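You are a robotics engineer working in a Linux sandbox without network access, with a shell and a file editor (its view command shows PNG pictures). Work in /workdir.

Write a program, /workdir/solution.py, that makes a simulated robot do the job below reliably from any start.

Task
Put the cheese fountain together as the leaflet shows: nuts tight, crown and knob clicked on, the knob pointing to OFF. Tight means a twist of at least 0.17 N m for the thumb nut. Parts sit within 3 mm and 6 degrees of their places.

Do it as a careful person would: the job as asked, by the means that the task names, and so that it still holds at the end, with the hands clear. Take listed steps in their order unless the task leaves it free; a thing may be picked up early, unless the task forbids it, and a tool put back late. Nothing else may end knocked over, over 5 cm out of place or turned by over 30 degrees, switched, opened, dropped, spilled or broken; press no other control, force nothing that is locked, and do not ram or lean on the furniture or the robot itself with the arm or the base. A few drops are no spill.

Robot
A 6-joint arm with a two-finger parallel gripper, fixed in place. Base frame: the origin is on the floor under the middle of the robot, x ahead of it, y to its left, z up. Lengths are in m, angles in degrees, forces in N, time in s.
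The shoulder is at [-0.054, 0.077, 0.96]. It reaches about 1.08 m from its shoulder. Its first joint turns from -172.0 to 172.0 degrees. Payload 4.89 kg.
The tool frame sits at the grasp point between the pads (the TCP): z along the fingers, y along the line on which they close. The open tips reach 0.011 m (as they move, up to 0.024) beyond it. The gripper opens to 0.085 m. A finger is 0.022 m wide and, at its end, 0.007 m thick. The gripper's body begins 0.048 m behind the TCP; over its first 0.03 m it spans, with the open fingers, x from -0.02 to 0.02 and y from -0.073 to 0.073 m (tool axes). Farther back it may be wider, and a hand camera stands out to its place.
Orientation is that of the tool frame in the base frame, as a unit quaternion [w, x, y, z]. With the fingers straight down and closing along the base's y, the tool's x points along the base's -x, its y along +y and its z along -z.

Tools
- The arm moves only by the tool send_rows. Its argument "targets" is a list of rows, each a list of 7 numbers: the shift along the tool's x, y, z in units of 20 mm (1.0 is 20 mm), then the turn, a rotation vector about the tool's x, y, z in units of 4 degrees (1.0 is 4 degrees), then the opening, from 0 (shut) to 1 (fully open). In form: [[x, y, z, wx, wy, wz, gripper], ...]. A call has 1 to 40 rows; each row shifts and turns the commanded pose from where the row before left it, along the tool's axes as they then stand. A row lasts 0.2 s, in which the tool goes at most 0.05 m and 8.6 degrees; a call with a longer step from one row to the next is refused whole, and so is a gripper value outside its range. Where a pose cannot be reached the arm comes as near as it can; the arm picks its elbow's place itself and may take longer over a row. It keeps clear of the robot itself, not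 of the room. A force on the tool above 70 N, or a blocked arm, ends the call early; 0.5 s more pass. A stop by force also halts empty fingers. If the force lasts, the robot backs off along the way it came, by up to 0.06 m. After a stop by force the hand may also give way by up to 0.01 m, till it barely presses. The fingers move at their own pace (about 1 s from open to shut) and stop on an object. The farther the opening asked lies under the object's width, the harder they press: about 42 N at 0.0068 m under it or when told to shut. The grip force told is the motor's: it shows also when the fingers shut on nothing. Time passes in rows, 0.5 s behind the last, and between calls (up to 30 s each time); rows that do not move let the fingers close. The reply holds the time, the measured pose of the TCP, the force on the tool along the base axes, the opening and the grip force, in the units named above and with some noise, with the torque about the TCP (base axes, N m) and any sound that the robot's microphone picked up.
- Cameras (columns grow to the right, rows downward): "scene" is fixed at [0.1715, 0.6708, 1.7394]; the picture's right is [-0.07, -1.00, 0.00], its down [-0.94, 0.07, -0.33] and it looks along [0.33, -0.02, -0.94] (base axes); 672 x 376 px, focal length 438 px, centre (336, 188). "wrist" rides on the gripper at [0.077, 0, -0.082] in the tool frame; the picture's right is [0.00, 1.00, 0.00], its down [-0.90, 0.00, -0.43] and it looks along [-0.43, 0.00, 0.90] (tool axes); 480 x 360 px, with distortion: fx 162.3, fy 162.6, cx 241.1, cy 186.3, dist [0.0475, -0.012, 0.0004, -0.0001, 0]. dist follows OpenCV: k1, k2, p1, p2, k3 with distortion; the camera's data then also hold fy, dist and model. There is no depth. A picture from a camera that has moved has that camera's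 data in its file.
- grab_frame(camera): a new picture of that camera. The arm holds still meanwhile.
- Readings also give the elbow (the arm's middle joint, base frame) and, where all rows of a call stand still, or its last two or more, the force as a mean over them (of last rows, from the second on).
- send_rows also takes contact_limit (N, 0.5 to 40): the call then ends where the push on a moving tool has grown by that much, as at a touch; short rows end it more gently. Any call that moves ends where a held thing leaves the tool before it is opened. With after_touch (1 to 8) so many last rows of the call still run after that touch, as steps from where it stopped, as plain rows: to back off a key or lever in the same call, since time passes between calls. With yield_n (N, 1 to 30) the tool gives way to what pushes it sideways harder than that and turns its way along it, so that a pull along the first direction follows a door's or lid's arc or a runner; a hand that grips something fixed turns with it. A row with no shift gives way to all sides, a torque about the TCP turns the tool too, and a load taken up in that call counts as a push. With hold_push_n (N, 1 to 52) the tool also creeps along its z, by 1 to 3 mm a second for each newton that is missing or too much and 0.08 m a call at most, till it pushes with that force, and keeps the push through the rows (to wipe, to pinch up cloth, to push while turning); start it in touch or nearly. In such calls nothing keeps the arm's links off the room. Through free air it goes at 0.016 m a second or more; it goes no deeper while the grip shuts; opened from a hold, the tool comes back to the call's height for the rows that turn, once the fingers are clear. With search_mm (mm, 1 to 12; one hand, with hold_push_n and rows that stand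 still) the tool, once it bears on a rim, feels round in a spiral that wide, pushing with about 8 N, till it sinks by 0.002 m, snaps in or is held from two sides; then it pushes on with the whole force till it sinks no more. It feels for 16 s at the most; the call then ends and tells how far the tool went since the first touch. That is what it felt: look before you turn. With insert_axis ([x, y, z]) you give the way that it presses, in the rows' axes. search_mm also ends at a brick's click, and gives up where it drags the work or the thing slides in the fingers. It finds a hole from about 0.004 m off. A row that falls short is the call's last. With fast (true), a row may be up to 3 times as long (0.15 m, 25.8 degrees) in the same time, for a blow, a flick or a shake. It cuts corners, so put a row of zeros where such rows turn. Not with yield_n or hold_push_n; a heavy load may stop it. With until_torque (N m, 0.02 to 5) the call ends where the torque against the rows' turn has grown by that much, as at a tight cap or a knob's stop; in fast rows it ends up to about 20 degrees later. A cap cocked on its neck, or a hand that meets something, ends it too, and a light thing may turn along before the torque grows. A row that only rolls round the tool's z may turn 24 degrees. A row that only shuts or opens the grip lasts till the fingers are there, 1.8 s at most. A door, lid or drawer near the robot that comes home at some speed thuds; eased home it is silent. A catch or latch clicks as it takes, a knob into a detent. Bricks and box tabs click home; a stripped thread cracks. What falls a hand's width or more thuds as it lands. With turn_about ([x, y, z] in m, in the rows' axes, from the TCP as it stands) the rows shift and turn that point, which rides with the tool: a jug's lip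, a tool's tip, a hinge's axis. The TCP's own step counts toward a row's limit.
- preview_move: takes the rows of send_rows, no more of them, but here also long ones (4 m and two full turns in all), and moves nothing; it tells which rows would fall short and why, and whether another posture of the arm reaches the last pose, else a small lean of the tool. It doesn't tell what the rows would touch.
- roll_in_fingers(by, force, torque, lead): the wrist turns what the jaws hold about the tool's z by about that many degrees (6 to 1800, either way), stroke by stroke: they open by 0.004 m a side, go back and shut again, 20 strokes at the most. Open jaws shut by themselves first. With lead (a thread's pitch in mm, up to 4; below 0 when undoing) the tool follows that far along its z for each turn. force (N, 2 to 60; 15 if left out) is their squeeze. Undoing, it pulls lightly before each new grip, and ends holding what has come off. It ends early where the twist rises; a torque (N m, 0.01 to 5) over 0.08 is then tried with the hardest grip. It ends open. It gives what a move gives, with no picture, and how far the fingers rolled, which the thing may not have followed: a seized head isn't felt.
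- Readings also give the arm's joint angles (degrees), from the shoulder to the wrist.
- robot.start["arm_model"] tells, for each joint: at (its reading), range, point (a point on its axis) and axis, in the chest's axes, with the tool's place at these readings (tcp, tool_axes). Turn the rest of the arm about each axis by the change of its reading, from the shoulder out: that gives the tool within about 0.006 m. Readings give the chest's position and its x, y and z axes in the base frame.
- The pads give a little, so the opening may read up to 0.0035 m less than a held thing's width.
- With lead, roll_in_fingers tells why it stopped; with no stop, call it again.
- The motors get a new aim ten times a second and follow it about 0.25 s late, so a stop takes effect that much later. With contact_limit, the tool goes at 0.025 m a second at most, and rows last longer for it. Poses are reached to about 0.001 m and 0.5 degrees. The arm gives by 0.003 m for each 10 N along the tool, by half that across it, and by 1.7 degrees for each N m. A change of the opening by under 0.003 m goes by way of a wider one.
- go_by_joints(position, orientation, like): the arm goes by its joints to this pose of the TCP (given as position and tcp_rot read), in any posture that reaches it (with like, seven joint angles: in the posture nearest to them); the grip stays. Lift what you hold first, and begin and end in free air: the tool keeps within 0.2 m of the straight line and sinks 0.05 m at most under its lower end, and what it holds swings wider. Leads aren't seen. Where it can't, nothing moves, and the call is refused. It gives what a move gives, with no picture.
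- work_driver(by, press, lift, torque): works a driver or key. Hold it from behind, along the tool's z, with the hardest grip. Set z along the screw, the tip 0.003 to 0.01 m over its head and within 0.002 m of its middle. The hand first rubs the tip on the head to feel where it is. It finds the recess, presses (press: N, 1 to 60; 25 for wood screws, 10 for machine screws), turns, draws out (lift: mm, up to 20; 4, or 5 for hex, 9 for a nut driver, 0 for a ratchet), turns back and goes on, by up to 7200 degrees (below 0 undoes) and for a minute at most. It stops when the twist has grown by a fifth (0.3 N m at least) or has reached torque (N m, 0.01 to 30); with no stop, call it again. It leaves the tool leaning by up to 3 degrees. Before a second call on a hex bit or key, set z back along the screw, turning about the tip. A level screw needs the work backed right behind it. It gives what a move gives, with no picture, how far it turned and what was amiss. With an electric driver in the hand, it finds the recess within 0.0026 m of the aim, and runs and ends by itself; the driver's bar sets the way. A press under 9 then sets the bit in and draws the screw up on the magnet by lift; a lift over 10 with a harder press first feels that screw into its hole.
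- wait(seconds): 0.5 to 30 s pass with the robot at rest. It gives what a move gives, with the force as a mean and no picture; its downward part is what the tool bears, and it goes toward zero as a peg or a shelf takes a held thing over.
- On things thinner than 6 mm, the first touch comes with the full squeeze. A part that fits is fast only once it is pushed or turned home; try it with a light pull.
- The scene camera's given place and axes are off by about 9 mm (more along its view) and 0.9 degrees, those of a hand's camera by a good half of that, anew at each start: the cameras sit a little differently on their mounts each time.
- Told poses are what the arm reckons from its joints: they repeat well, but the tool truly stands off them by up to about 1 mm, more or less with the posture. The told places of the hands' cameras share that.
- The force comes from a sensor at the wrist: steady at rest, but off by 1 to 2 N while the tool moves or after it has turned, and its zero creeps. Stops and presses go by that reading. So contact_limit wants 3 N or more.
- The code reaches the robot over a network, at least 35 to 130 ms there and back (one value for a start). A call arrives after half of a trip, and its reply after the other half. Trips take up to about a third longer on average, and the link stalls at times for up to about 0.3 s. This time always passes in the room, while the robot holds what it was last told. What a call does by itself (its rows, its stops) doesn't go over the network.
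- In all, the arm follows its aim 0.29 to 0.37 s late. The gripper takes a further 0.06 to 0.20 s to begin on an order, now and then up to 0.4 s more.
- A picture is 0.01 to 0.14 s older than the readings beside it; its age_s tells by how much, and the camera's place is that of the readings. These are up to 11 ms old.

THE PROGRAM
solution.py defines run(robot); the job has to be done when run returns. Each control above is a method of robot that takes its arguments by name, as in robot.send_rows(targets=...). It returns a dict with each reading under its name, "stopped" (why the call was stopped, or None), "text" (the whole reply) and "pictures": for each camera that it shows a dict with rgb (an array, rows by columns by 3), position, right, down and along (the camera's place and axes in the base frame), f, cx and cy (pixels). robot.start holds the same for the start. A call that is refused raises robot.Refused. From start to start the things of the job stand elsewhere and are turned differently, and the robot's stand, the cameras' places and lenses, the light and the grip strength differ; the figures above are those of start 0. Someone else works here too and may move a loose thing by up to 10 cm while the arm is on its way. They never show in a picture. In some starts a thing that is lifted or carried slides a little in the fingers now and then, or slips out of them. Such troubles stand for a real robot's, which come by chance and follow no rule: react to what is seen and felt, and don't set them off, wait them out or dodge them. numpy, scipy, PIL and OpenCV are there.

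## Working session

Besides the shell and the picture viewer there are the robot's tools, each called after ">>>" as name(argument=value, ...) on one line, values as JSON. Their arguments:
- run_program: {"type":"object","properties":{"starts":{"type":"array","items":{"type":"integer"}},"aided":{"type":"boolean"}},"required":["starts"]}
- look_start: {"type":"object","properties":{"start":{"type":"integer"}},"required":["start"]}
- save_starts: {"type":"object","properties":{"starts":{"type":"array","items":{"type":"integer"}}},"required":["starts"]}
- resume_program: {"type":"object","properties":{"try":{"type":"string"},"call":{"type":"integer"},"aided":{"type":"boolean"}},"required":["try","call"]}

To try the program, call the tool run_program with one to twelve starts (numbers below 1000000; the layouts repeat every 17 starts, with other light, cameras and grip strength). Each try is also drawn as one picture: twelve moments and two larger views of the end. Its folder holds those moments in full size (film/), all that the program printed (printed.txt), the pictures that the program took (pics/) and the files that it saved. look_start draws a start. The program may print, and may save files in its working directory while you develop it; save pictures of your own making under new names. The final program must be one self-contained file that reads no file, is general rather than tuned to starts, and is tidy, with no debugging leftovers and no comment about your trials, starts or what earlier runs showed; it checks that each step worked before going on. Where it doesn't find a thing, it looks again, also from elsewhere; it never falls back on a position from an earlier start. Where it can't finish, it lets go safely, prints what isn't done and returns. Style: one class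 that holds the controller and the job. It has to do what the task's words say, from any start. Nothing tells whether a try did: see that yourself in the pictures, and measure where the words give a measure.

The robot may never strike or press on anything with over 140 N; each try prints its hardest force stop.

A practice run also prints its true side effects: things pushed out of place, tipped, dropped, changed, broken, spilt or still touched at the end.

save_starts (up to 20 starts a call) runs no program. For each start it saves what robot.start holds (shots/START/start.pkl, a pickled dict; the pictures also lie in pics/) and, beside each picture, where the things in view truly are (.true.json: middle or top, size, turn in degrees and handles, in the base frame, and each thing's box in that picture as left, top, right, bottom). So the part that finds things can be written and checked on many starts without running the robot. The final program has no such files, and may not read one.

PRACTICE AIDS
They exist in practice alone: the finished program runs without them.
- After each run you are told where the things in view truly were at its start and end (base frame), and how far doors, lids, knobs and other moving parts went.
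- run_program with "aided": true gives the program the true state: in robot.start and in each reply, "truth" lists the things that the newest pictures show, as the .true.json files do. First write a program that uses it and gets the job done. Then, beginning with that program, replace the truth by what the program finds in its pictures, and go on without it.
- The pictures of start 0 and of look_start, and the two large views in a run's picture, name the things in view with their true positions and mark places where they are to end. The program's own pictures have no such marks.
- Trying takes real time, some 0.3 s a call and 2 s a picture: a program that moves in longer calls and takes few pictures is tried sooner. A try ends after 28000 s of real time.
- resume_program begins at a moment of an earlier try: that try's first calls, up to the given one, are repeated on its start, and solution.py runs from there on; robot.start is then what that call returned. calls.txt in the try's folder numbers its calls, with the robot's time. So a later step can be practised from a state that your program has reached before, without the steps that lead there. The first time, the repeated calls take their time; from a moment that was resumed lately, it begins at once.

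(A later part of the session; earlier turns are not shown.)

View /workdir/v/s0.png

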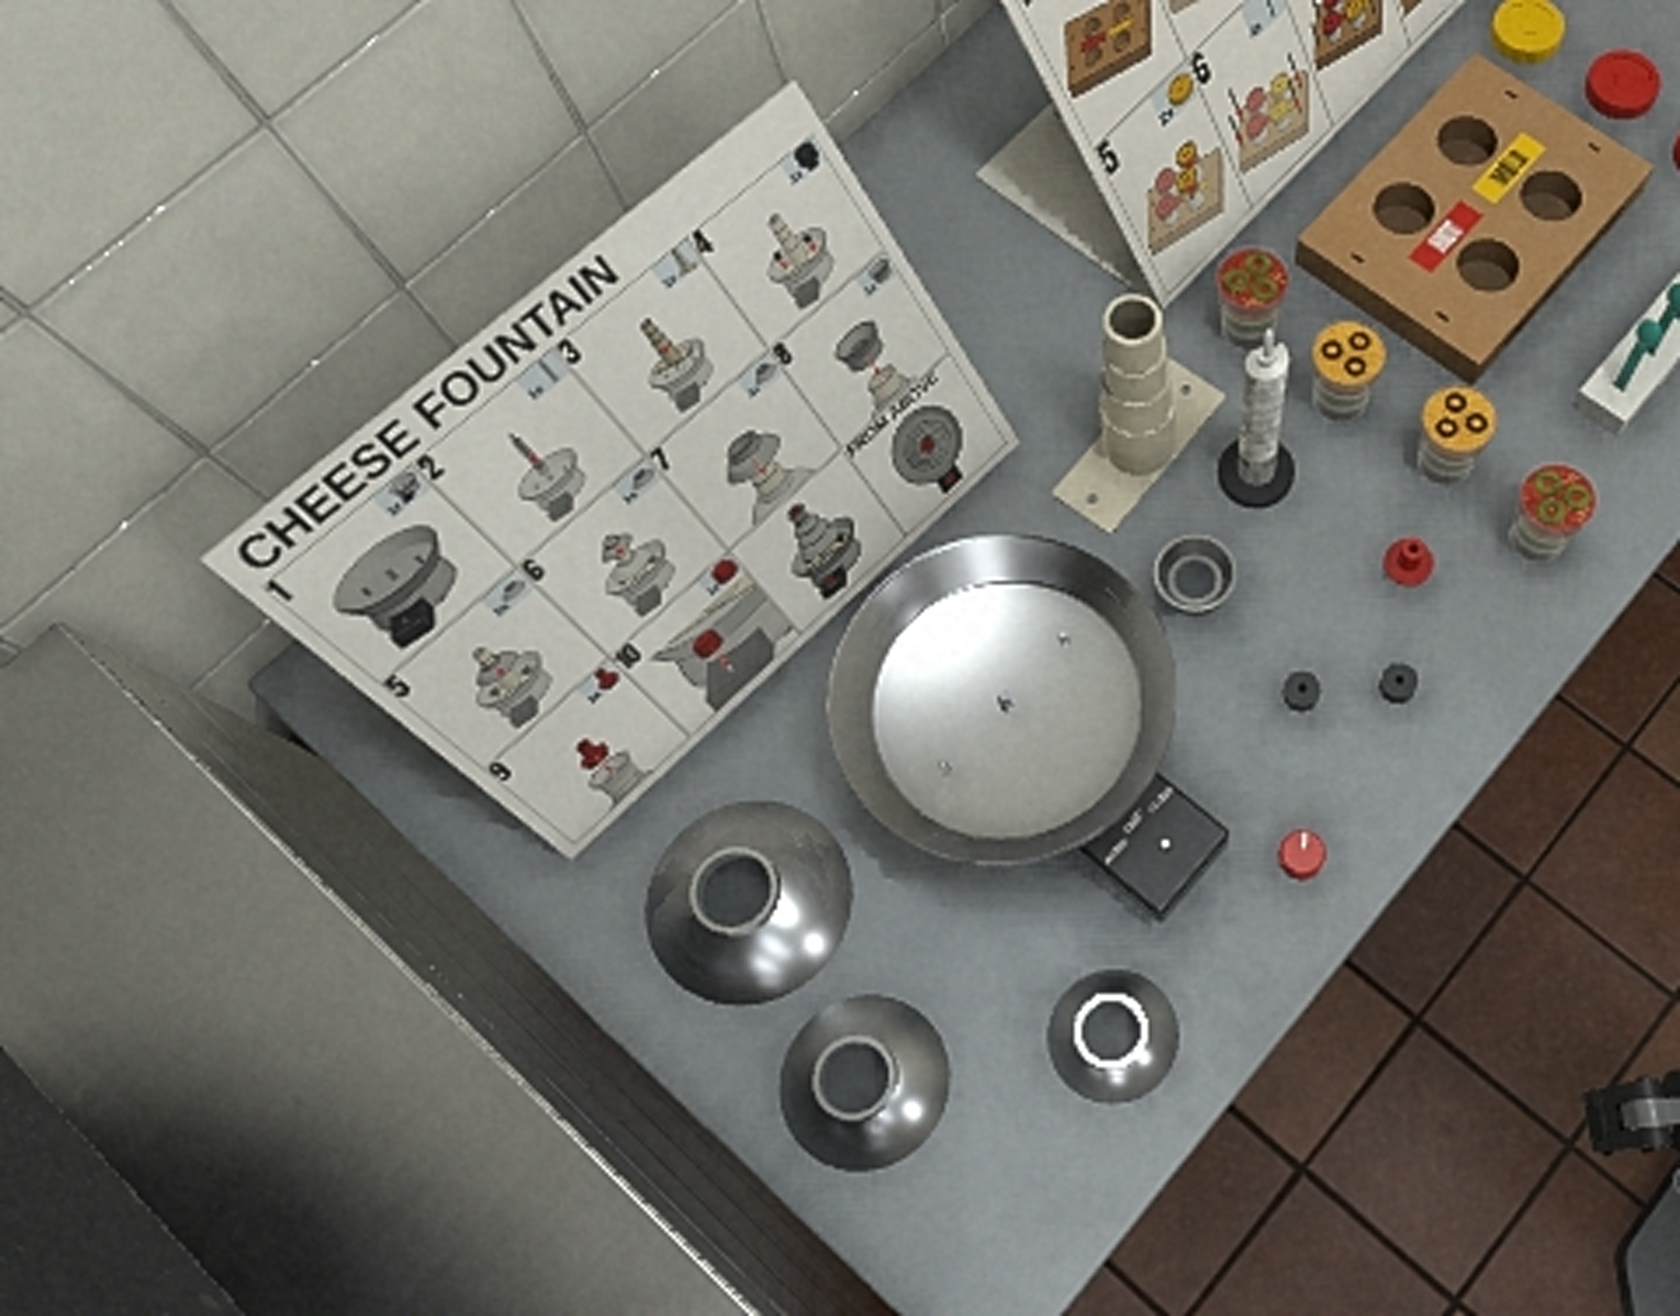

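View /workdir/v/all0.png

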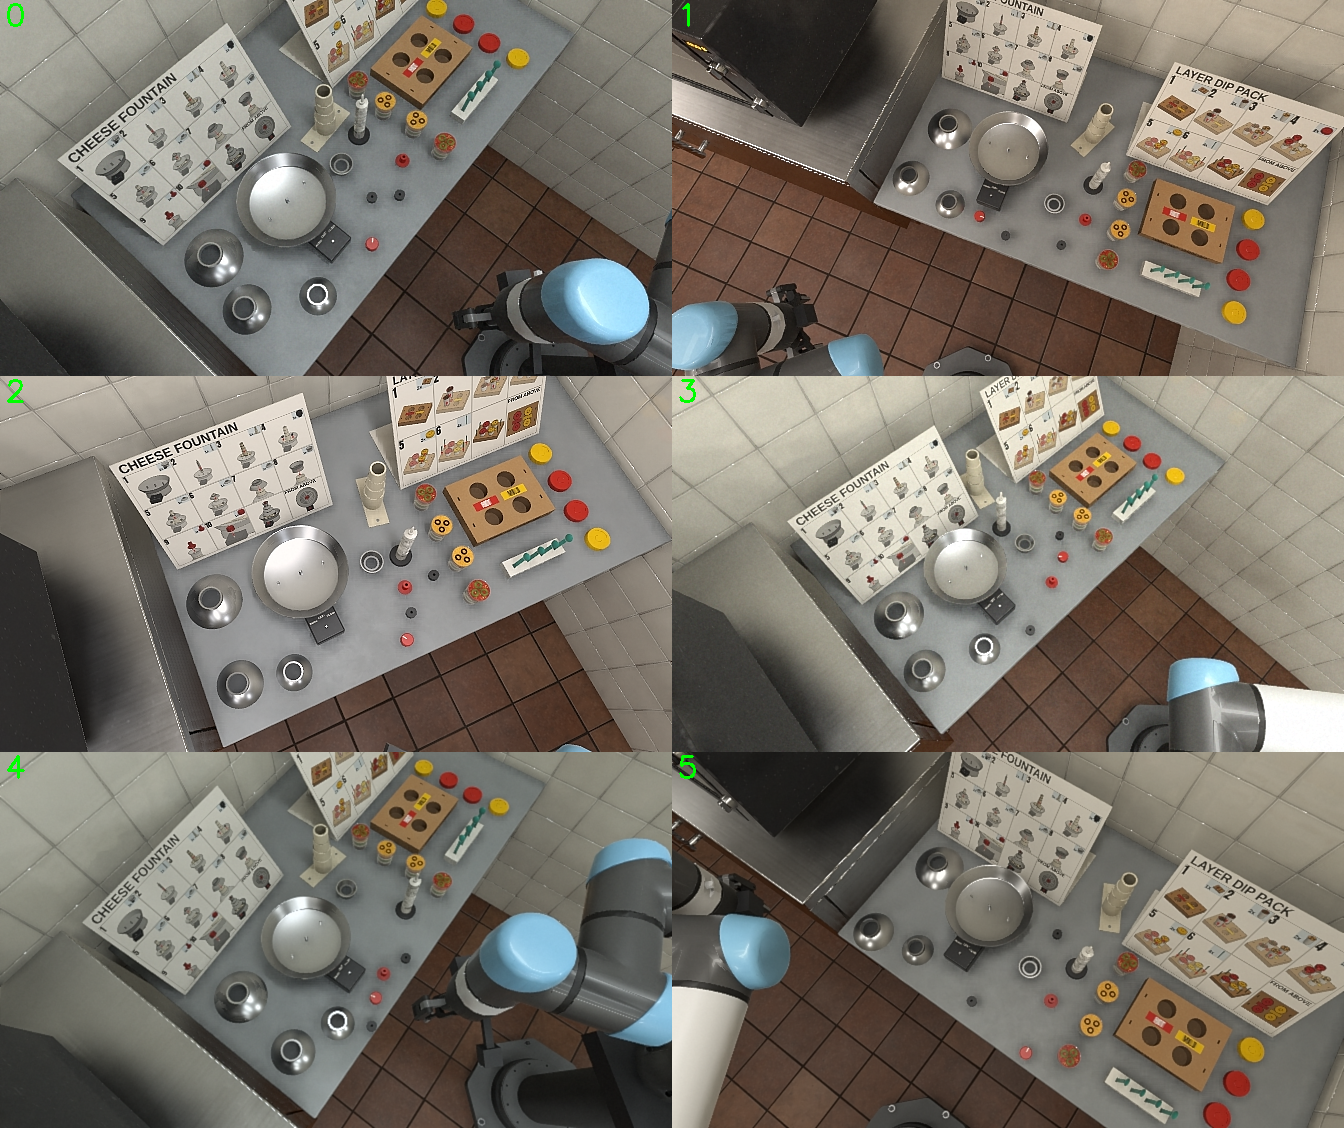

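View /workdir/v/all1.png

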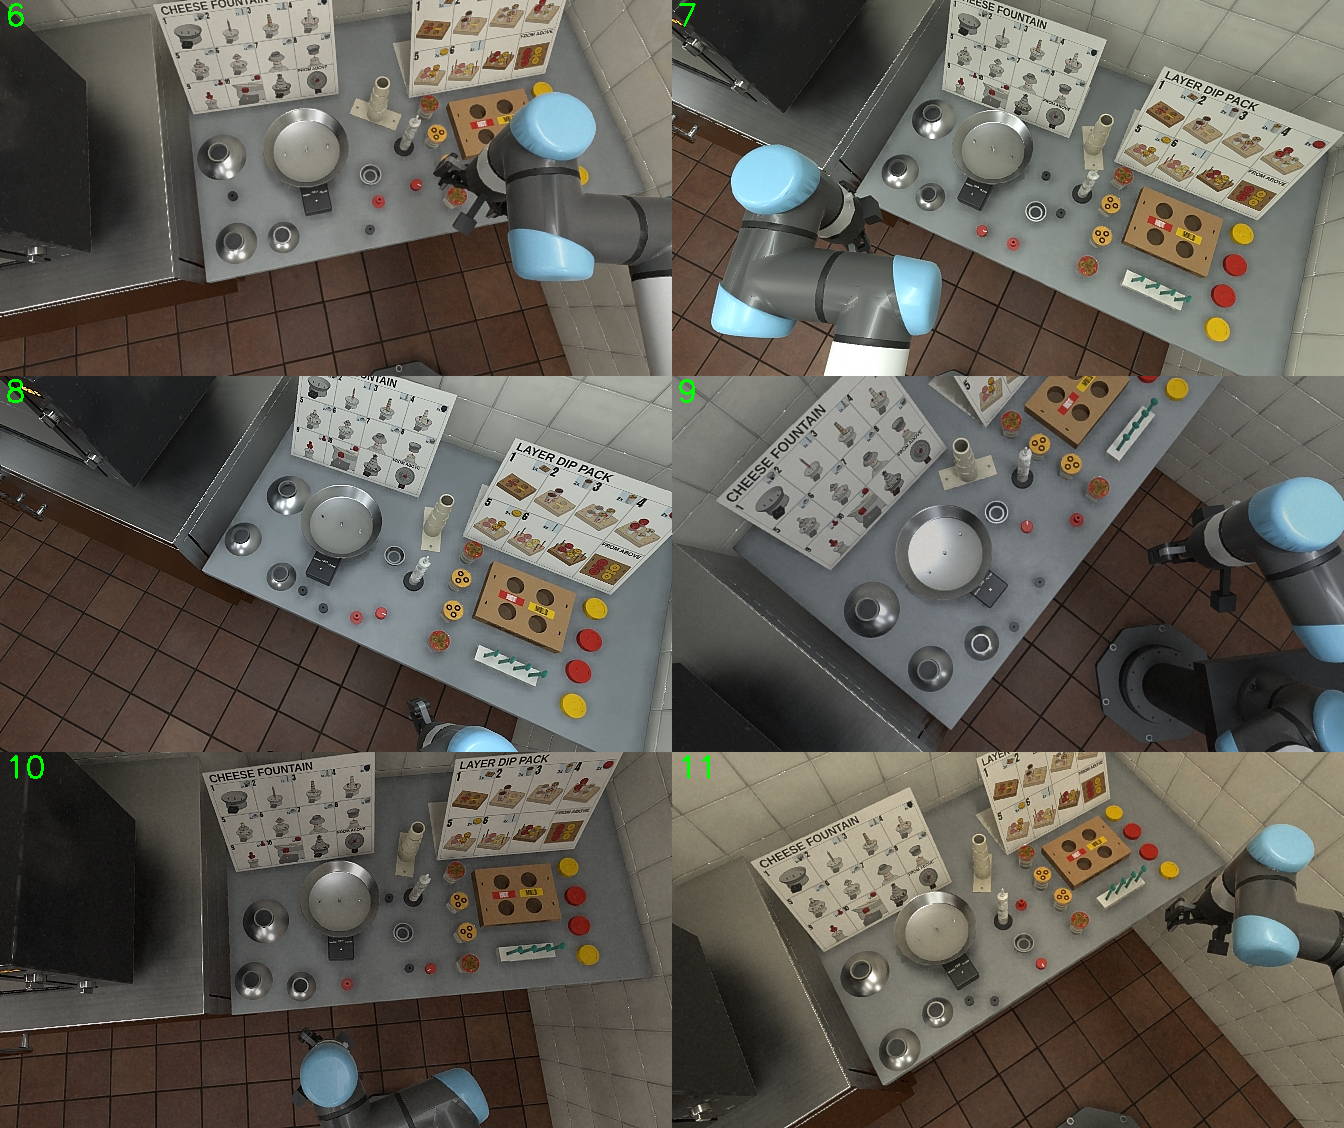

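View /workdir/v/all2.png

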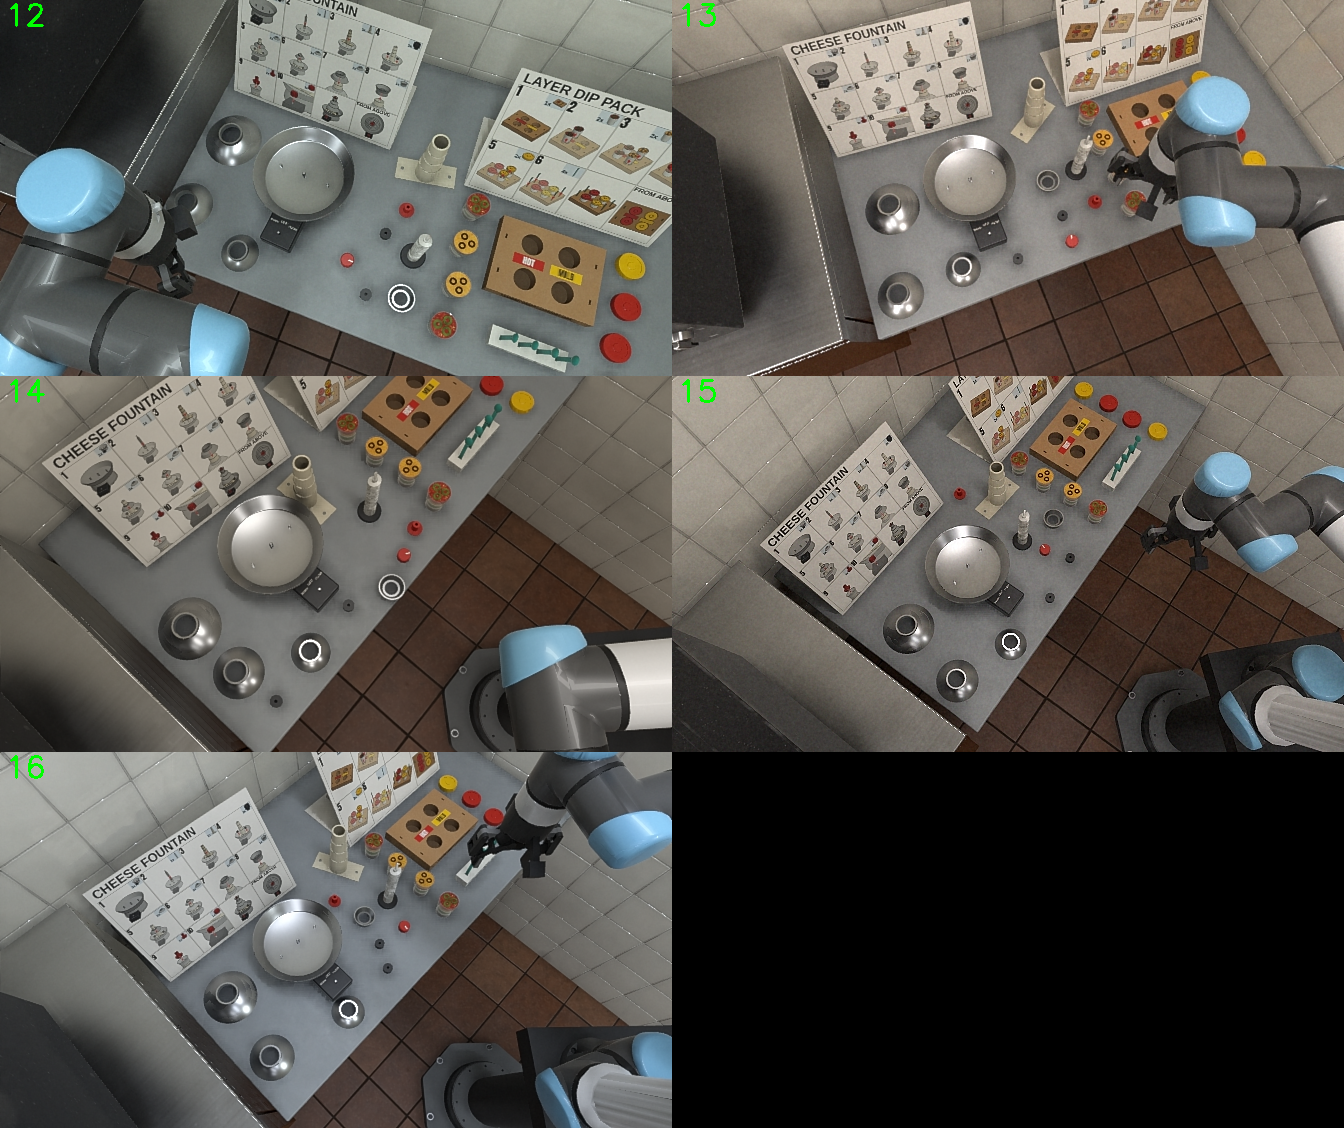

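```bash
cd /workdir; mkdir -p dev; cat > dev/geo.py <<'EOF'
import numpy as np, cv2, json, pickle
def ray(p,uv):
    uv=np.asarray(uv,float).reshape(-1,2)
    K=np.array([[p['f'],0,p['cx']],[0,p.get('fy',p['f']),p['cy']],[0,0,1.]])
    n=cv2.undistortPoints(uv[:,None],K,np.array(p.get('dist',np.zeros(5)),float))[:,0]
    return n[:,:1]*np.array(p['right'])+n[:,1:]*np.array(p['down'])+np.array(p['along'])
def on(p,uv,z):
    r=ray(p,uv);c=np.array(p['position'])
    return c+r*((z-c[2])/r[:,2:])
def proj(p,X):
    X=np.asarray(X,float); d=X-np.array(p['position'])
    z=d@np.array(p['along']);x=d@np.array(p['right'])/z;y=d@np.array(p['down'])/z
    k1,k2,p1,p2,k3=p.get('dist',np.zeros(5))
    r2=x*x+y*y;g=1+k1*r2+k2*r2*r2+k3*r2**3
    return np.stack([p['cx']+p['f']*(x*g+2*p1*x*y+p2*(r2+2*x*x)),p['cy']+p.get('fy',p['f'])*(y*g+p1*(r2+2*y*y)+2*p2*x*y)],-1)
def start(s): return pickle.load(open(f'/workdir/shots/{s}/start.pkl','rb'))
def truth(s): return json.load(open(f'/workdir/shots/{s}/pics/000_scene.true.json'))['things']
EOF
cd dev; python3 -c "
from geo import *
np.set_printoptions(precision=3,suppress=True)
p=start(0)['pictures']['scene']
b=on(p,[(163,245),(291,126)],0.74);print(b,np.linalg.norm(b[0]-b[1]))
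for z in (0.9,0.93,0.96,1.0):
    b=on(p,[(58,159),(227,24)],z);print(b,np.linalg.norm(b[0]-b[1]))
for s in range(17):
    T=truth(s);b=np.array(T[0]['centre'])
    R=np.array([[1,1],[-1,1]])/2**.5
    print(s,R@b[:2],T[0]['yaw'],' '.join('%s(%d,%d;%d)'%(t['name'].replace('fountain ','')[:7],*(1000*R@(np.array(t['centre'])-b)[:2]),t['yaw']) for t in T[1:] if 'size' in t))
"

```

```text
[[0.41  1.054 0.74 ]
 [0.695 0.747 0.74 ]] 0.41865531434993514
[[0.57  1.22  0.9  ]
 [0.888 0.873 0.9  ]] 0.47013440521607003
[[0.556 1.201 0.93 ]
 [0.862 0.866 0.93 ]] 0.4533318889467324
[[0.542 1.181 0.96 ]
 [0.836 0.859 0.96 ]] 0.4365293726773947
[[0.523 1.155 1.   ]
 [0.802 0.849 1.   ]] 0.4141260176516111
0 [0.853 0.195] -45.0 auger(26,-259;-48) tower(106,-223;-42) large t(85,195;-45) medium (-53,229;-44) small t(-154,108;-46) auger b(-102,-270;8) thumb n(-152,-193;20) thumb n(-105,-146;146) crown(3,-163;-60) heat kn(-175,-59;-103)
1 [0.803 0.145] -45.0 auger(41,-257;-76) tower(189,-209;21) large t(55,202;-133) medium (-131,244;-63) small t(-161,106;-50) auger b(-66,-267;99) thumb n(-159,-227;-112) thumb n(-191,-75;-3) crown(-57,-171;-41) heat kn(-166,12;-136)
2 [0.868 0.202] -43.0 auger(-13,-246;-40) tower(151,-246;-145) large t(65,215;-39) medium (-140,225;-51) small t(-167,102;-45) auger b(-91,-218;129) thumb n(-93,-294;42) thumb n(-153,-202;162) crown(-3,-170;134) heat kn(-206,-166;-14)
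3 [0.853 0.195] -45.0 auger(79,-178;-71) tower(235,-214;-145) large t(72,207;-45) medium (-91,248;-65) small t(-155,98;-46) auger b(-146,-161;81) thumb n(-60,-282;57) thumb n(-204,-20;-83) crown(-10,-187;-48) heat kn(-113,-242;14)
4 [0.853 0.195] -45.0 auger(-118,-248;-84) tower(148,-227;-51) large t(86,200;-52) medium (-106,229;-36) small t(-152,109;-45) auger b(-172,-59;-98) thumb n(-224,70;-136) thumb n(-196,-125;-67) crown(44,-198;-99) heat kn(-193,4;-28)
5 [0.757 0.148] -44.0 auger(36,-261;-46) tower(237,-250;70) large t(67,207;-45) medium (-182,234;43) small t(-155,106;-45) auger b(-71,-252;126) thumb n(-185,-91;-11) thumb n(84,-171;146) crown(-32,-162;-27) heat kn(-210,-270;-40)
6 [0.863 0.198] -45.0 auger(9,-270;-36) tower(124,-216;-79) large t(82,231;74) medium (-163,224;138) small t(-173,102;-42) auger b(-132,-161;122) thumb n(-41,213;133) thumb n(-202,-121;-176) crown(-58,-156;-46) heat kn(-106,-272;-173) hot dip(-169,-353;5) mild di(-82,-358;105) tasting(-147,-478;-45) tasting(-147,-516;-45) mild di(7,-350;55)
7 [0.853 0.195] -45.0 auger(33,-271;-39) tower(181,-248;69) large t(71,221;59) medium (-120,229;-50) small t(-152,114;-45) auger b(-178,-154;3) thumb n(36,-158;-79) thumb n(-47,-238;69) crown(-73,-173;137) heat kn(-181,-62;-125)
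8 [0.902 0.095] -45.0 auger(-20,-239;-45) tower(152,-232;-119) large t(81,200;-142) medium (-104,254;65) small t(-159,99;-38) auger b(-180,-137;173) thumb n(-174,23;-139) thumb n(-195,-47;62) crown(20,-164;-47) heat kn(-142,-193;-137) hot dip(-159,-350;5) tasting(-137,-475;-45) tasting(-137,-513;-45) tasting(-137,-550;-45) mild di(-72,-355;105)
9 [0.803 0.145] -45.0 auger(9,-273;-48) tower(125,-197;-79) large t(91,214;-55) medium (-108,234;-52) small t(-167,112;-44) auger b(-164,-269;5) thumb n(-205,33;-93) thumb n(-187,-88;22) crown(1,-158;-43) heat kn(-78,-178;-100) hot dip(-159,-350;5) mild di(-72,-355;105) tasting(-137,-475;-45) tasting(-137,-513;-45)
10 [0.873 0.182] -48.0 auger(36,-222;-48) tower(173,-219;-148) large t(4,217;-44) medium (-167,260;-165) small t(-195,126;-46) auger b(-202,-2;82) thumb n(36,-148;-117) thumb n(-173,-181;140) crown(-71,-176;73) heat kn(-178,-242;76)
11 [0.852 0.095] -45.0 auger(-21,-183;-54) tower(154,-222;-169) large t(55,225;-150) medium (-181,239;-101) small t(-151,110;-45) auger b(-9,-256;-30) thumb n(-212,-32;76) thumb n(-174,23;-155) crown(-118,-190;-154) heat kn(-193,-200;129) tasting(-137,-475;-45) hot dip(-159,-350;5) tasting(-137,-513;-45) tasting(-137,-551;-45) tasting(-136,-589;-45)
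12 [0.812 0.069] -49.0 auger(-44,-282;-69) tower(156,-252;-36) large t(75,208;137) medium (-110,234;105) small t(-171,79;-53) auger b(49,-237;162) thumb n(-161,-212;-7) thumb n(-21,-209;-134) crown(-142,-284;110) heat kn(-104,-149;-140)
13 [0.803 0.145] -45.0 auger(-16,-267;-46) tower(161,-220;-11) large t(51,202;138) medium (-160,241;-75) small t(-155,86;-42) auger b(-114,-275;47) thumb n(-180,-43;72) thumb n(-120,-183;-162) crown(-25,-183;74) heat kn(-186,-181;-56) hot dip(-159,-350;5) mild di(-72,-355;105) tasting(-137,-475;-45) auger r(-16,-267;-46) mild di(17,-347;55)
14 [0.759 0.231] -45.0 auger(-64,-222;-10) tower(68,-152;44) large t(55,237;-45) medium (-89,236;-45) small t(-175,107;-36) auger b(-170,-255;-133) thumb n(-171,-19;109) thumb n(-188,226;79) crown(-218,-109;-64) heat kn(-192,-188;-168)
15 [0.803 0.145] -45.0 auger(-32,-169;-42) tower(104,-239;-49) large t(66,210;-55) medium (-121,244;50) small t(-177,88;-48) auger b(197,-182;-175) thumb n(-190,-72;-131) thumb n(-171,-200;-160) crown(-68,-270;-140) heat kn(-101,-181;-64) hot dip(-159,-350;5)
16 [0.714 0.205] -46.0 auger(-38,-277;-63) tower(135,-259;-111) large t(64,205;-36) medium (-120,233;-44) small t(-174,26;-44) auger b(61,-168;-141) thumb n(-113,-159;167) thumb n(-173,-123;-138) crown(-32,-188;-62) heat kn(-125,-244;117) hot dip(-171,-359;5) mild di(-84,-365;105) tasting(-149,-484;-45) tasting(-149,-522;-45) tasting(-149,-560;-45)
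```

```bash
cd /workdir; cat > dev/ctl.py <<'EOF'
import numpy as np, cv2, pickle
from scipy.spatial.transform import Rotation as Rot
np.set_printoptions(precision=4,suppress=True,linewidth=200)
CAM=np.array([0.077,0,-0.082])
def down(yaw,pitch=0.0):
    "yaw: way the camera looks; pitch>0 tips fingers forward"
    return (Rot.from_euler('z',yaw,degrees=True)*Rot.from_euler('y',180-pitch,degrees=True))
class C:
    def __init__(s,robot):
        s.r=robot; s.take(robot.start); s.g=1.0; s.n=0; s.shots=[]
        s.cp,s.cR=s.p.copy(),s.R
    def take(s,o):
        s.o=o; s.p=np.array(o['position']); q=o['tcp_rot']; s.R=Rot.from_quat([*q[1:],q[0]]); s.f=np.array(o['force']); return o
    def rows(s,p,R,step=0.04,ang=8,g=None,p0=None,R0=None):
        p0=s.p if p0 is None else p0; R0=s.R if R0 is None else R0
        rv=(R0.inv()*R).as_rotvec(degrees=True); d=np.array(p)-p0
        n=int(max(1,np.ceil(np.linalg.norm(d)/step),np.ceil(np.linalg.norm(rv)/ang)))
        out=[]
        for i in range(n):
            Ri=R0*Rot.from_rotvec(rv*i/n,degrees=True)
            out.append([*(Ri.inv().apply(d/n)/0.02),*(rv/n/4),s.g if g is None else g])
        return [[float(v) for v in r] for r in out]
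    def go(s,p,R=None,step=0.04,ang=8,**k):
        R=s.R if R is None else R
        rows=s.rows(p,R,step,ang)
        for i in range(0,len(rows),40):
            o=s.take(s.r.send_rows(targets=rows[i:i+40],**k))
            if o['stopped']: print('STOP',o['stopped']); break
        e=np.linalg.norm(s.p-p); a=np.degrees((R.inv()*s.R).magnitude())
        if (e>0.002 or a>1) and not k: print('short',e,a,o['text'])
        return o
    def grip(s,w):
        s.g=float(np.clip(w/0.085,0,1)); return s.take(s.r.send_rows(targets=[[0,0,0,0,0,0,s.g]]))
    def shot(s,name,cam='wrist'):
        o=s.r.grab_frame(camera=cam); p=dict(o['pictures'][cam]); p['tcp']=s.p.copy(); p['R']=s.R.as_matrix(); p['truth']=o.get('truth'); p['w']=s.o['grip_width']
        pickle.dump(p,open(f'{name}.pkl','wb')); return o
    def campose(s,target,yaw,elev,dist):
        R=down(yaw,90-elev-25.4); a=R.apply([-0.429,0,0.903])
        return np.array(target)-a*dist-R.apply(CAM),R
EOF
cat > dev/e1.py <<'EOF'
def run(robot):
    c=C(robot)
    print(robot.start.get('truth'))
    bl,br,tl,tr=map(np.array,[(0.41,1.054,0.74),(0.695,0.747,0.74),(0.523,1.155,1.0),(0.802,0.849,1.0)])
    o=c.go([0.4,0.7,1.08],down(45)); print(o['text'],o.keys(),o['pictures'].keys())
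    o=c.shot('over'); print(o['text'],o.keys())
    for j,(v,el) in enumerate([(0.75,30),(0.47,35),(0.25,50)]):
        for i,u in enumerate([0.14,0.38,0.62,0.86]):
            t=(bl*(1-u)+br*u)*(1-v)+(tl*(1-u)+tr*u)*v
            p,R=c.campose(t,43,el,0.15)
            c.go(p,R); c.shot(f'leaf{j}{i}')
    c.go(c.p+[-0.03,-0.03,0.15])
EOF
cat dev/ctl.py dev/e1.py > solution.py
```

```text
(no output)
```

>>> run_program(starts=[0], aided=true)

```text
start 0: the program ran to its end; ended at 19 s after 27 calls; force stops 0; side effects: none; picture: runs/002_start0/film.png
truly, at the start (base frame, m): fountain base middle [0.465, 0.741, 0.789], turned -45.0 degrees; auger middle [0.667, 0.576, 0.839], turned -48.0 degrees; fountain tower middle [0.698, 0.658, 0.824], turned -42.0 degrees; large fountain tier middle [0.387, 0.94, 0.758], turned -45.0 degrees; medium fountain tier middle [0.265, 0.866, 0.756], turned -44.0 degrees; small fountain tier middle [0.279, 0.708, 0.755], turned -46.0 degrees; auger bearing middle [0.584, 0.477, 0.757], turned 8.0 degrees; thumb nut middle [0.494, 0.497, 0.751], turned 20.0 degrees; thumb nut middle [0.494, 0.563, 0.751], turned 146.0 degrees; fountain crown middle [0.583, 0.628, 0.753], turned -60.0 degrees; heat knob middle [0.383, 0.575, 0.749], turned -103.0 degrees
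truly, at the end (base frame, m): fountain base middle [0.465, 0.741, 0.789], turned -45.0 degrees; auger middle [0.667, 0.576, 0.839], turned -48.0 degrees; fountain tower middle [0.698, 0.658, 0.824], turned -42.0 degrees; large fountain tier middle [0.387, 0.94, 0.758], turned -45.0 degrees; medium fountain tier middle [0.265, 0.866, 0.756], turned -44.0 degrees; small fountain tier middle [0.279, 0.708, 0.755], turned -46.0 degrees; auger bearing middle [0.584, 0.477, 0.757], turned 8.0 degrees; thumb nut middle [0.494, 0.497, 0.751], turned 20.0 degrees; thumb nut middle [0.494, 0.563, 0.751], turned 146.0 degrees; fountain crown middle [0.583, 0.628, 0.753], turned -60.0 degrees; heat knob middle [0.383, 0.575, 0.749], turned -103.0 degrees; fountain leaflet middle [0.636, 0.965, 0.873], turned -48.0 degrees; auger rest middle [0.667, 0.576, 0.754], turned -48.0 degrees
0001, 0.96]
chest axes: [[1.0, 0.0, 0.0], [0.0, 1.0, 0.0], [0.0, 0.0, 1.0]]
short 0.16274147485800106 11.301694470800605 t: 15.3
position: [0.5974, 0.8445, 0.9598]
tcp_rot: [0.207, -0.363, 0.904, 0.085]
force: [0.6, 0.9, 0.2]
wrist_torque: [-0.13, 0.1, 0.0]
grip_width: 0.0851
grasp_force: 0.0
joint angles: [50.5, 77.2, 0.0, 1.1, 104.1, 92.8, 6.2]
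elbow: [0.318, 0.324, 1.0539]
out of reach, approached as far as the arm can: row 1 (row 1: joint 3 at its end (1 is at the shoulder); short by 0.031 m and 2.0 degrees)
joints allow a turn about the tool's z of: [160.0, -180.0]
chest position: [-0.0001, 0.0001, 0.96]
chest axes: [[1.0, 0.0, 0.0], [0.0, 1.0, 0.0], [0.0, 0.0, 1.0]]
short 0.10739511384674051 11.301694470800605 t: 16.2
position: [0.5971, 0.8452, 0.957]
tcp_rot: [0.207, -0.363, 0.904, 0.085]
force: [1.1, 0.9, 1.3]
wrist_torque: [-0.16, 0.22, -0.01]
grip_width: 0.0851
grasp_force: 0.0
joint angles: [50.6, 77.3, 0.0, 1.2, 104.3, 92.8, 6.2]
elbow: [0.318, 0.3249, 1.053]
out of reach, approached as far as the arm can: row 1 (row 1: joint 3 at its end (1 is at the shoulder); short by 0.034 m and 4.0 degrees)
joints allow a turn about the tool's z of: [160.0, -180.0]
chest position: [-0.0001, 0.0001, 0.96]
chest axes: [[1.0, 0.0, 0.0], [0.0, 1.0, 0.0], [0.0, 0.0, 1.0]]
short 0.12077577475579011 10.89137517779905 t: 17.4
position: [0.604, 0.841, 0.949]
tcp_rot: [0.203, -0.362, 0.906, 0.086]
force: [1.0, 0.8, 0.8]
wrist_torque: [-0.13, 0.17, -0.01]
grip_width: 0.0851
grasp_force: 0.0
joint angles: [50.0, 76.4, 0.0, 4.2, 106.0, 92.2, 5.9]
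elbow: [0.32, 0.3209, 1.06]
out of reach, approached as far as the arm can: row 1 (row 1: joint 3 at its end (1 is at the shoulder); short by 0.022 m and 2.0 degrees)
joints allow a turn about the tool's z of: [170.0, -180.0]
chest position: [-0.0001, 0.0001, 0.96]
chest axes: [[1.0, 0.0, 0.0], [0.0, 1.0, 0.0], [0.0, 0.0, 1.0]]
short 0.010440785411069384 0.15855438146706877 t: 18.9
position: [0.5738, 0.8119, 1.0886]
tcp_rot: [0.204, -0.362, 0.906, 0.087]
force: [0.3, 0.9, 0.7]
wrist_torque: [-0.15, 0.09, -0.03]
grip_width: 0.0851
grasp_force: 0.0
joint angles: [50.3, 67.6, 0.0, 1.1, 94.3, 92.4, 6.2]
elbow: [0.3059, 0.3071, 1.1221]
out of reach, approached as far as the arm can: row 4 (row 4: joint 3 at its end (1 is at the shoulder); short by 0.01 m and 0.0 degrees)
joints allow a turn about the tool's z of: [160.0, -180.0]
chest position: [-0.0001, 0.0001, 0.96]
chest axes: [[1.0, 0.0, 0.0], [0.0, 1.0, 0.0], [0.0, 0.0, 1.0]]
```

```bash
cd /workdir; ls runs/002_start0 runs/002_start0/*/; head -c 5000 runs/002_start0/printed.txt | tail -c 3000 | head -40; head -5 runs/002_start0/calls.txt | cut -c1-300
```

```text
runs/002_start0:
calls.txt
film
film.png
leaf00.pkl
leaf01.pkl
leaf02.pkl
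leaf03.pkl
leaf10.pkl
leaf11.pkl
leaf12.pkl
leaf13.pkl
leaf20.pkl
leaf21.pkl
leaf22.pkl
leaf23.pkl
over.pkl
pics
printed.txt
solution.py

runs/002_start0/film/:
00_0s.png
01_0s.png
02_5s.png
03_5s.png
04_5s.png
05_10s.png
06_10s.png
07_16s.png
08_16s.png
09_16s.png
10_19s.png
11_19s.png

runs/002_start0/pics/:
000_scene.json
000_scene.png
000_wrist.json
000_wrist.png
002_wrist.json
002_wrist.png
004_wrist.json
004_wrist.png
007_wrist.json
007_wrist.png
009_wrist.json
009_wrist.png
011_wrist.json
011_wrist.png
013_wrist.json
013_wrist.png
015_wrist.json
015_wrist.png
018_wrist.json
018_wrist.png
020_wrist.json
020_wrist.png
022_wrist.json
022_wrist.png
024_wrist.json
024_wrist.png
027_wrist.json
027_wrist.png
029_wrist.json
029_wrist.png
.0, 1.0]] dict_keys(['stopped', 'text', 't', 'position', 'tcp_rot', 'force', 'wrist_torque', 'grip_width', 'grasp_force', 'joint angles', 'elbow', "joints allow a turn about the tool's z of", 'chest position', 'chest axes', 'truth', 'pictures']) dict_keys([])
taken dict_keys(['stopped', 'text', 'taken', 'truth', 'pictures'])
short 0.25824439235134 21.864622931930842 t: 4.4
position: [0.4422, 0.8341, 1.0455]
tcp_rot: [0.103, -0.375, 0.92, 0.042]
force: [1.7, 0.4, -0.4]
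wrist_torque: [-0.04, 0.24, 0.0]
grip_width: 0.0851
grasp_force: 0.0
joint angles: [57.8, 67.1, 0.0, 2.9, 82.4, 92.9, 13.1]
elbow: [0.263, 0.3351, 1.126]
out of reach, approached as far as the arm can: row 5 (row 5: joint 3 at its end (1 is at the shoulder); short by 0.038 m and 3.0 degrees)
joints allow a turn about the tool's z of: [160.0, -180.0]
chest position: [-0.0001, 0.0001, 0.96]
chest axes: [[1.0, 0.0, 0.0], [0.0, 1.0, 0.0], [0.0, 0.0, 1.0]]
short 0.21958610534796774 20.484926460348007 t: 5.3
position: [0.4476, 0.8397, 1.043]
tcp_rot: [0.114, -0.375, 0.919, 0.047]
force: [1.6, 0.4, -0.3]
wrist_torque: [-0.06, 0.23, 0.05]
grip_width: 0.0851
grasp_force: 0.1
joint angles: [57.7, 67.8, 0.0, 2.3, 83.9, 93.3, 13.0]
elbow: [0.2639, 0.3369, 1.1211]
out of reach, approached as far as the arm can: row 1 (row 1: joint 3 at its end (1 is at the shoulder); short by 0.03 m and 2.0 degrees)
joints allow a turn about the tool's z of: [160.0, -180.0]
chest position: [-0.0001, 0.0001, 0.96]
chest axes: [[1.0, 0.0, 0.0], [0.0, 1.0, 0.0], [0.0, 0.0, 1.0]]
short 0.2125040499031523 18.646889975001077 t: 6.4
position: [0.4646, 0.8444, 1.0367]
tcp_rot: [0.128, -0.374, 0.917, 0.055]
force: [1.7, 0.3, -0.3]
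wrist_torque: [-0.03, 0.24, 0.03]
grip_width: 0.0851
grasp_force: 0.2
joint angles: [57.0, 69.2, 0.0, 1.2, 86.2, 93.2, 12.2]
elbow: [0.2702, 0.3369, 1.1109]
out of reach, approached as far as the arm can: row 1 (row 1: joint 3 at its end (1 is at the shoulder); short by 0.021 m and 1.0 degrees)
joints allow a turn about the tool's z of: [160.0, -180.0]
chest position: [-0.0001, 0.0002, 0.96]
1 2.5 s send_rows
2 2.5 s grab_frame
3 4.4 s send_rows
4 4.4 s grab_frame
5 5.3 s send_rows
```

```bash
cd /workdir; cat > dev/mont.py <<'EOF'
import sys,pickle,cv2,numpy as np
def load(f):
    if f.endswith('.pkl'): return pickle.load(open(f,'rb'))['rgb'][:,:,::-1].copy()
    return cv2.imread(f)
def mont(ims,cols):
    h=max(i.shape[0] for i in ims);w=max(i.shape[1] for i in ims)
    ims=[np.pad(i if i.ndim==3 else cv2.cvtColor(i,cv2.COLOR_GRAY2BGR),((0,h-i.shape[0]),(0,w-i.shape[1]),(0,0))) for i in ims]
    while len(ims)%cols: ims.append(ims[0]*0)
    return np.vstack([np.hstack(ims[i:i+cols]) for i in range(0,len(ims),cols)])
if __name__=='__main__':
    # out cols scale x0,y0,x1,y1 files   (wrist pictures are turned upright)
    out,cols,sc,box=sys.argv[1],int(sys.argv[2]),float(sys.argv[3]),sys.argv[4]
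    ims=[]
    for f in sys.argv[5:]:
        im=load(f)
        if im.shape[:2]==(360,480): im=im[::-1,::-1]
        if box!='-':
            x0,y0,x1,y1=map(int,box.split(','));im=im[y0:y1,x0:x1]
        im=cv2.resize(im,None,fx=sc,fy=sc,interpolation=cv2.INTER_CUBIC)
        cv2.putText(im,f.split('/')[-1].split('.')[0],(3,14),0,0.5,(0,255,0),1);ims.append(im)
    cv2.imwrite(out,mont(ims,cols))
EOF
python3 dev/mont.py v/a.png 2 1.7 - runs/002_start0/{over,leaf10,leaf20,leaf23}.pkl
```

```text
(no output)
```

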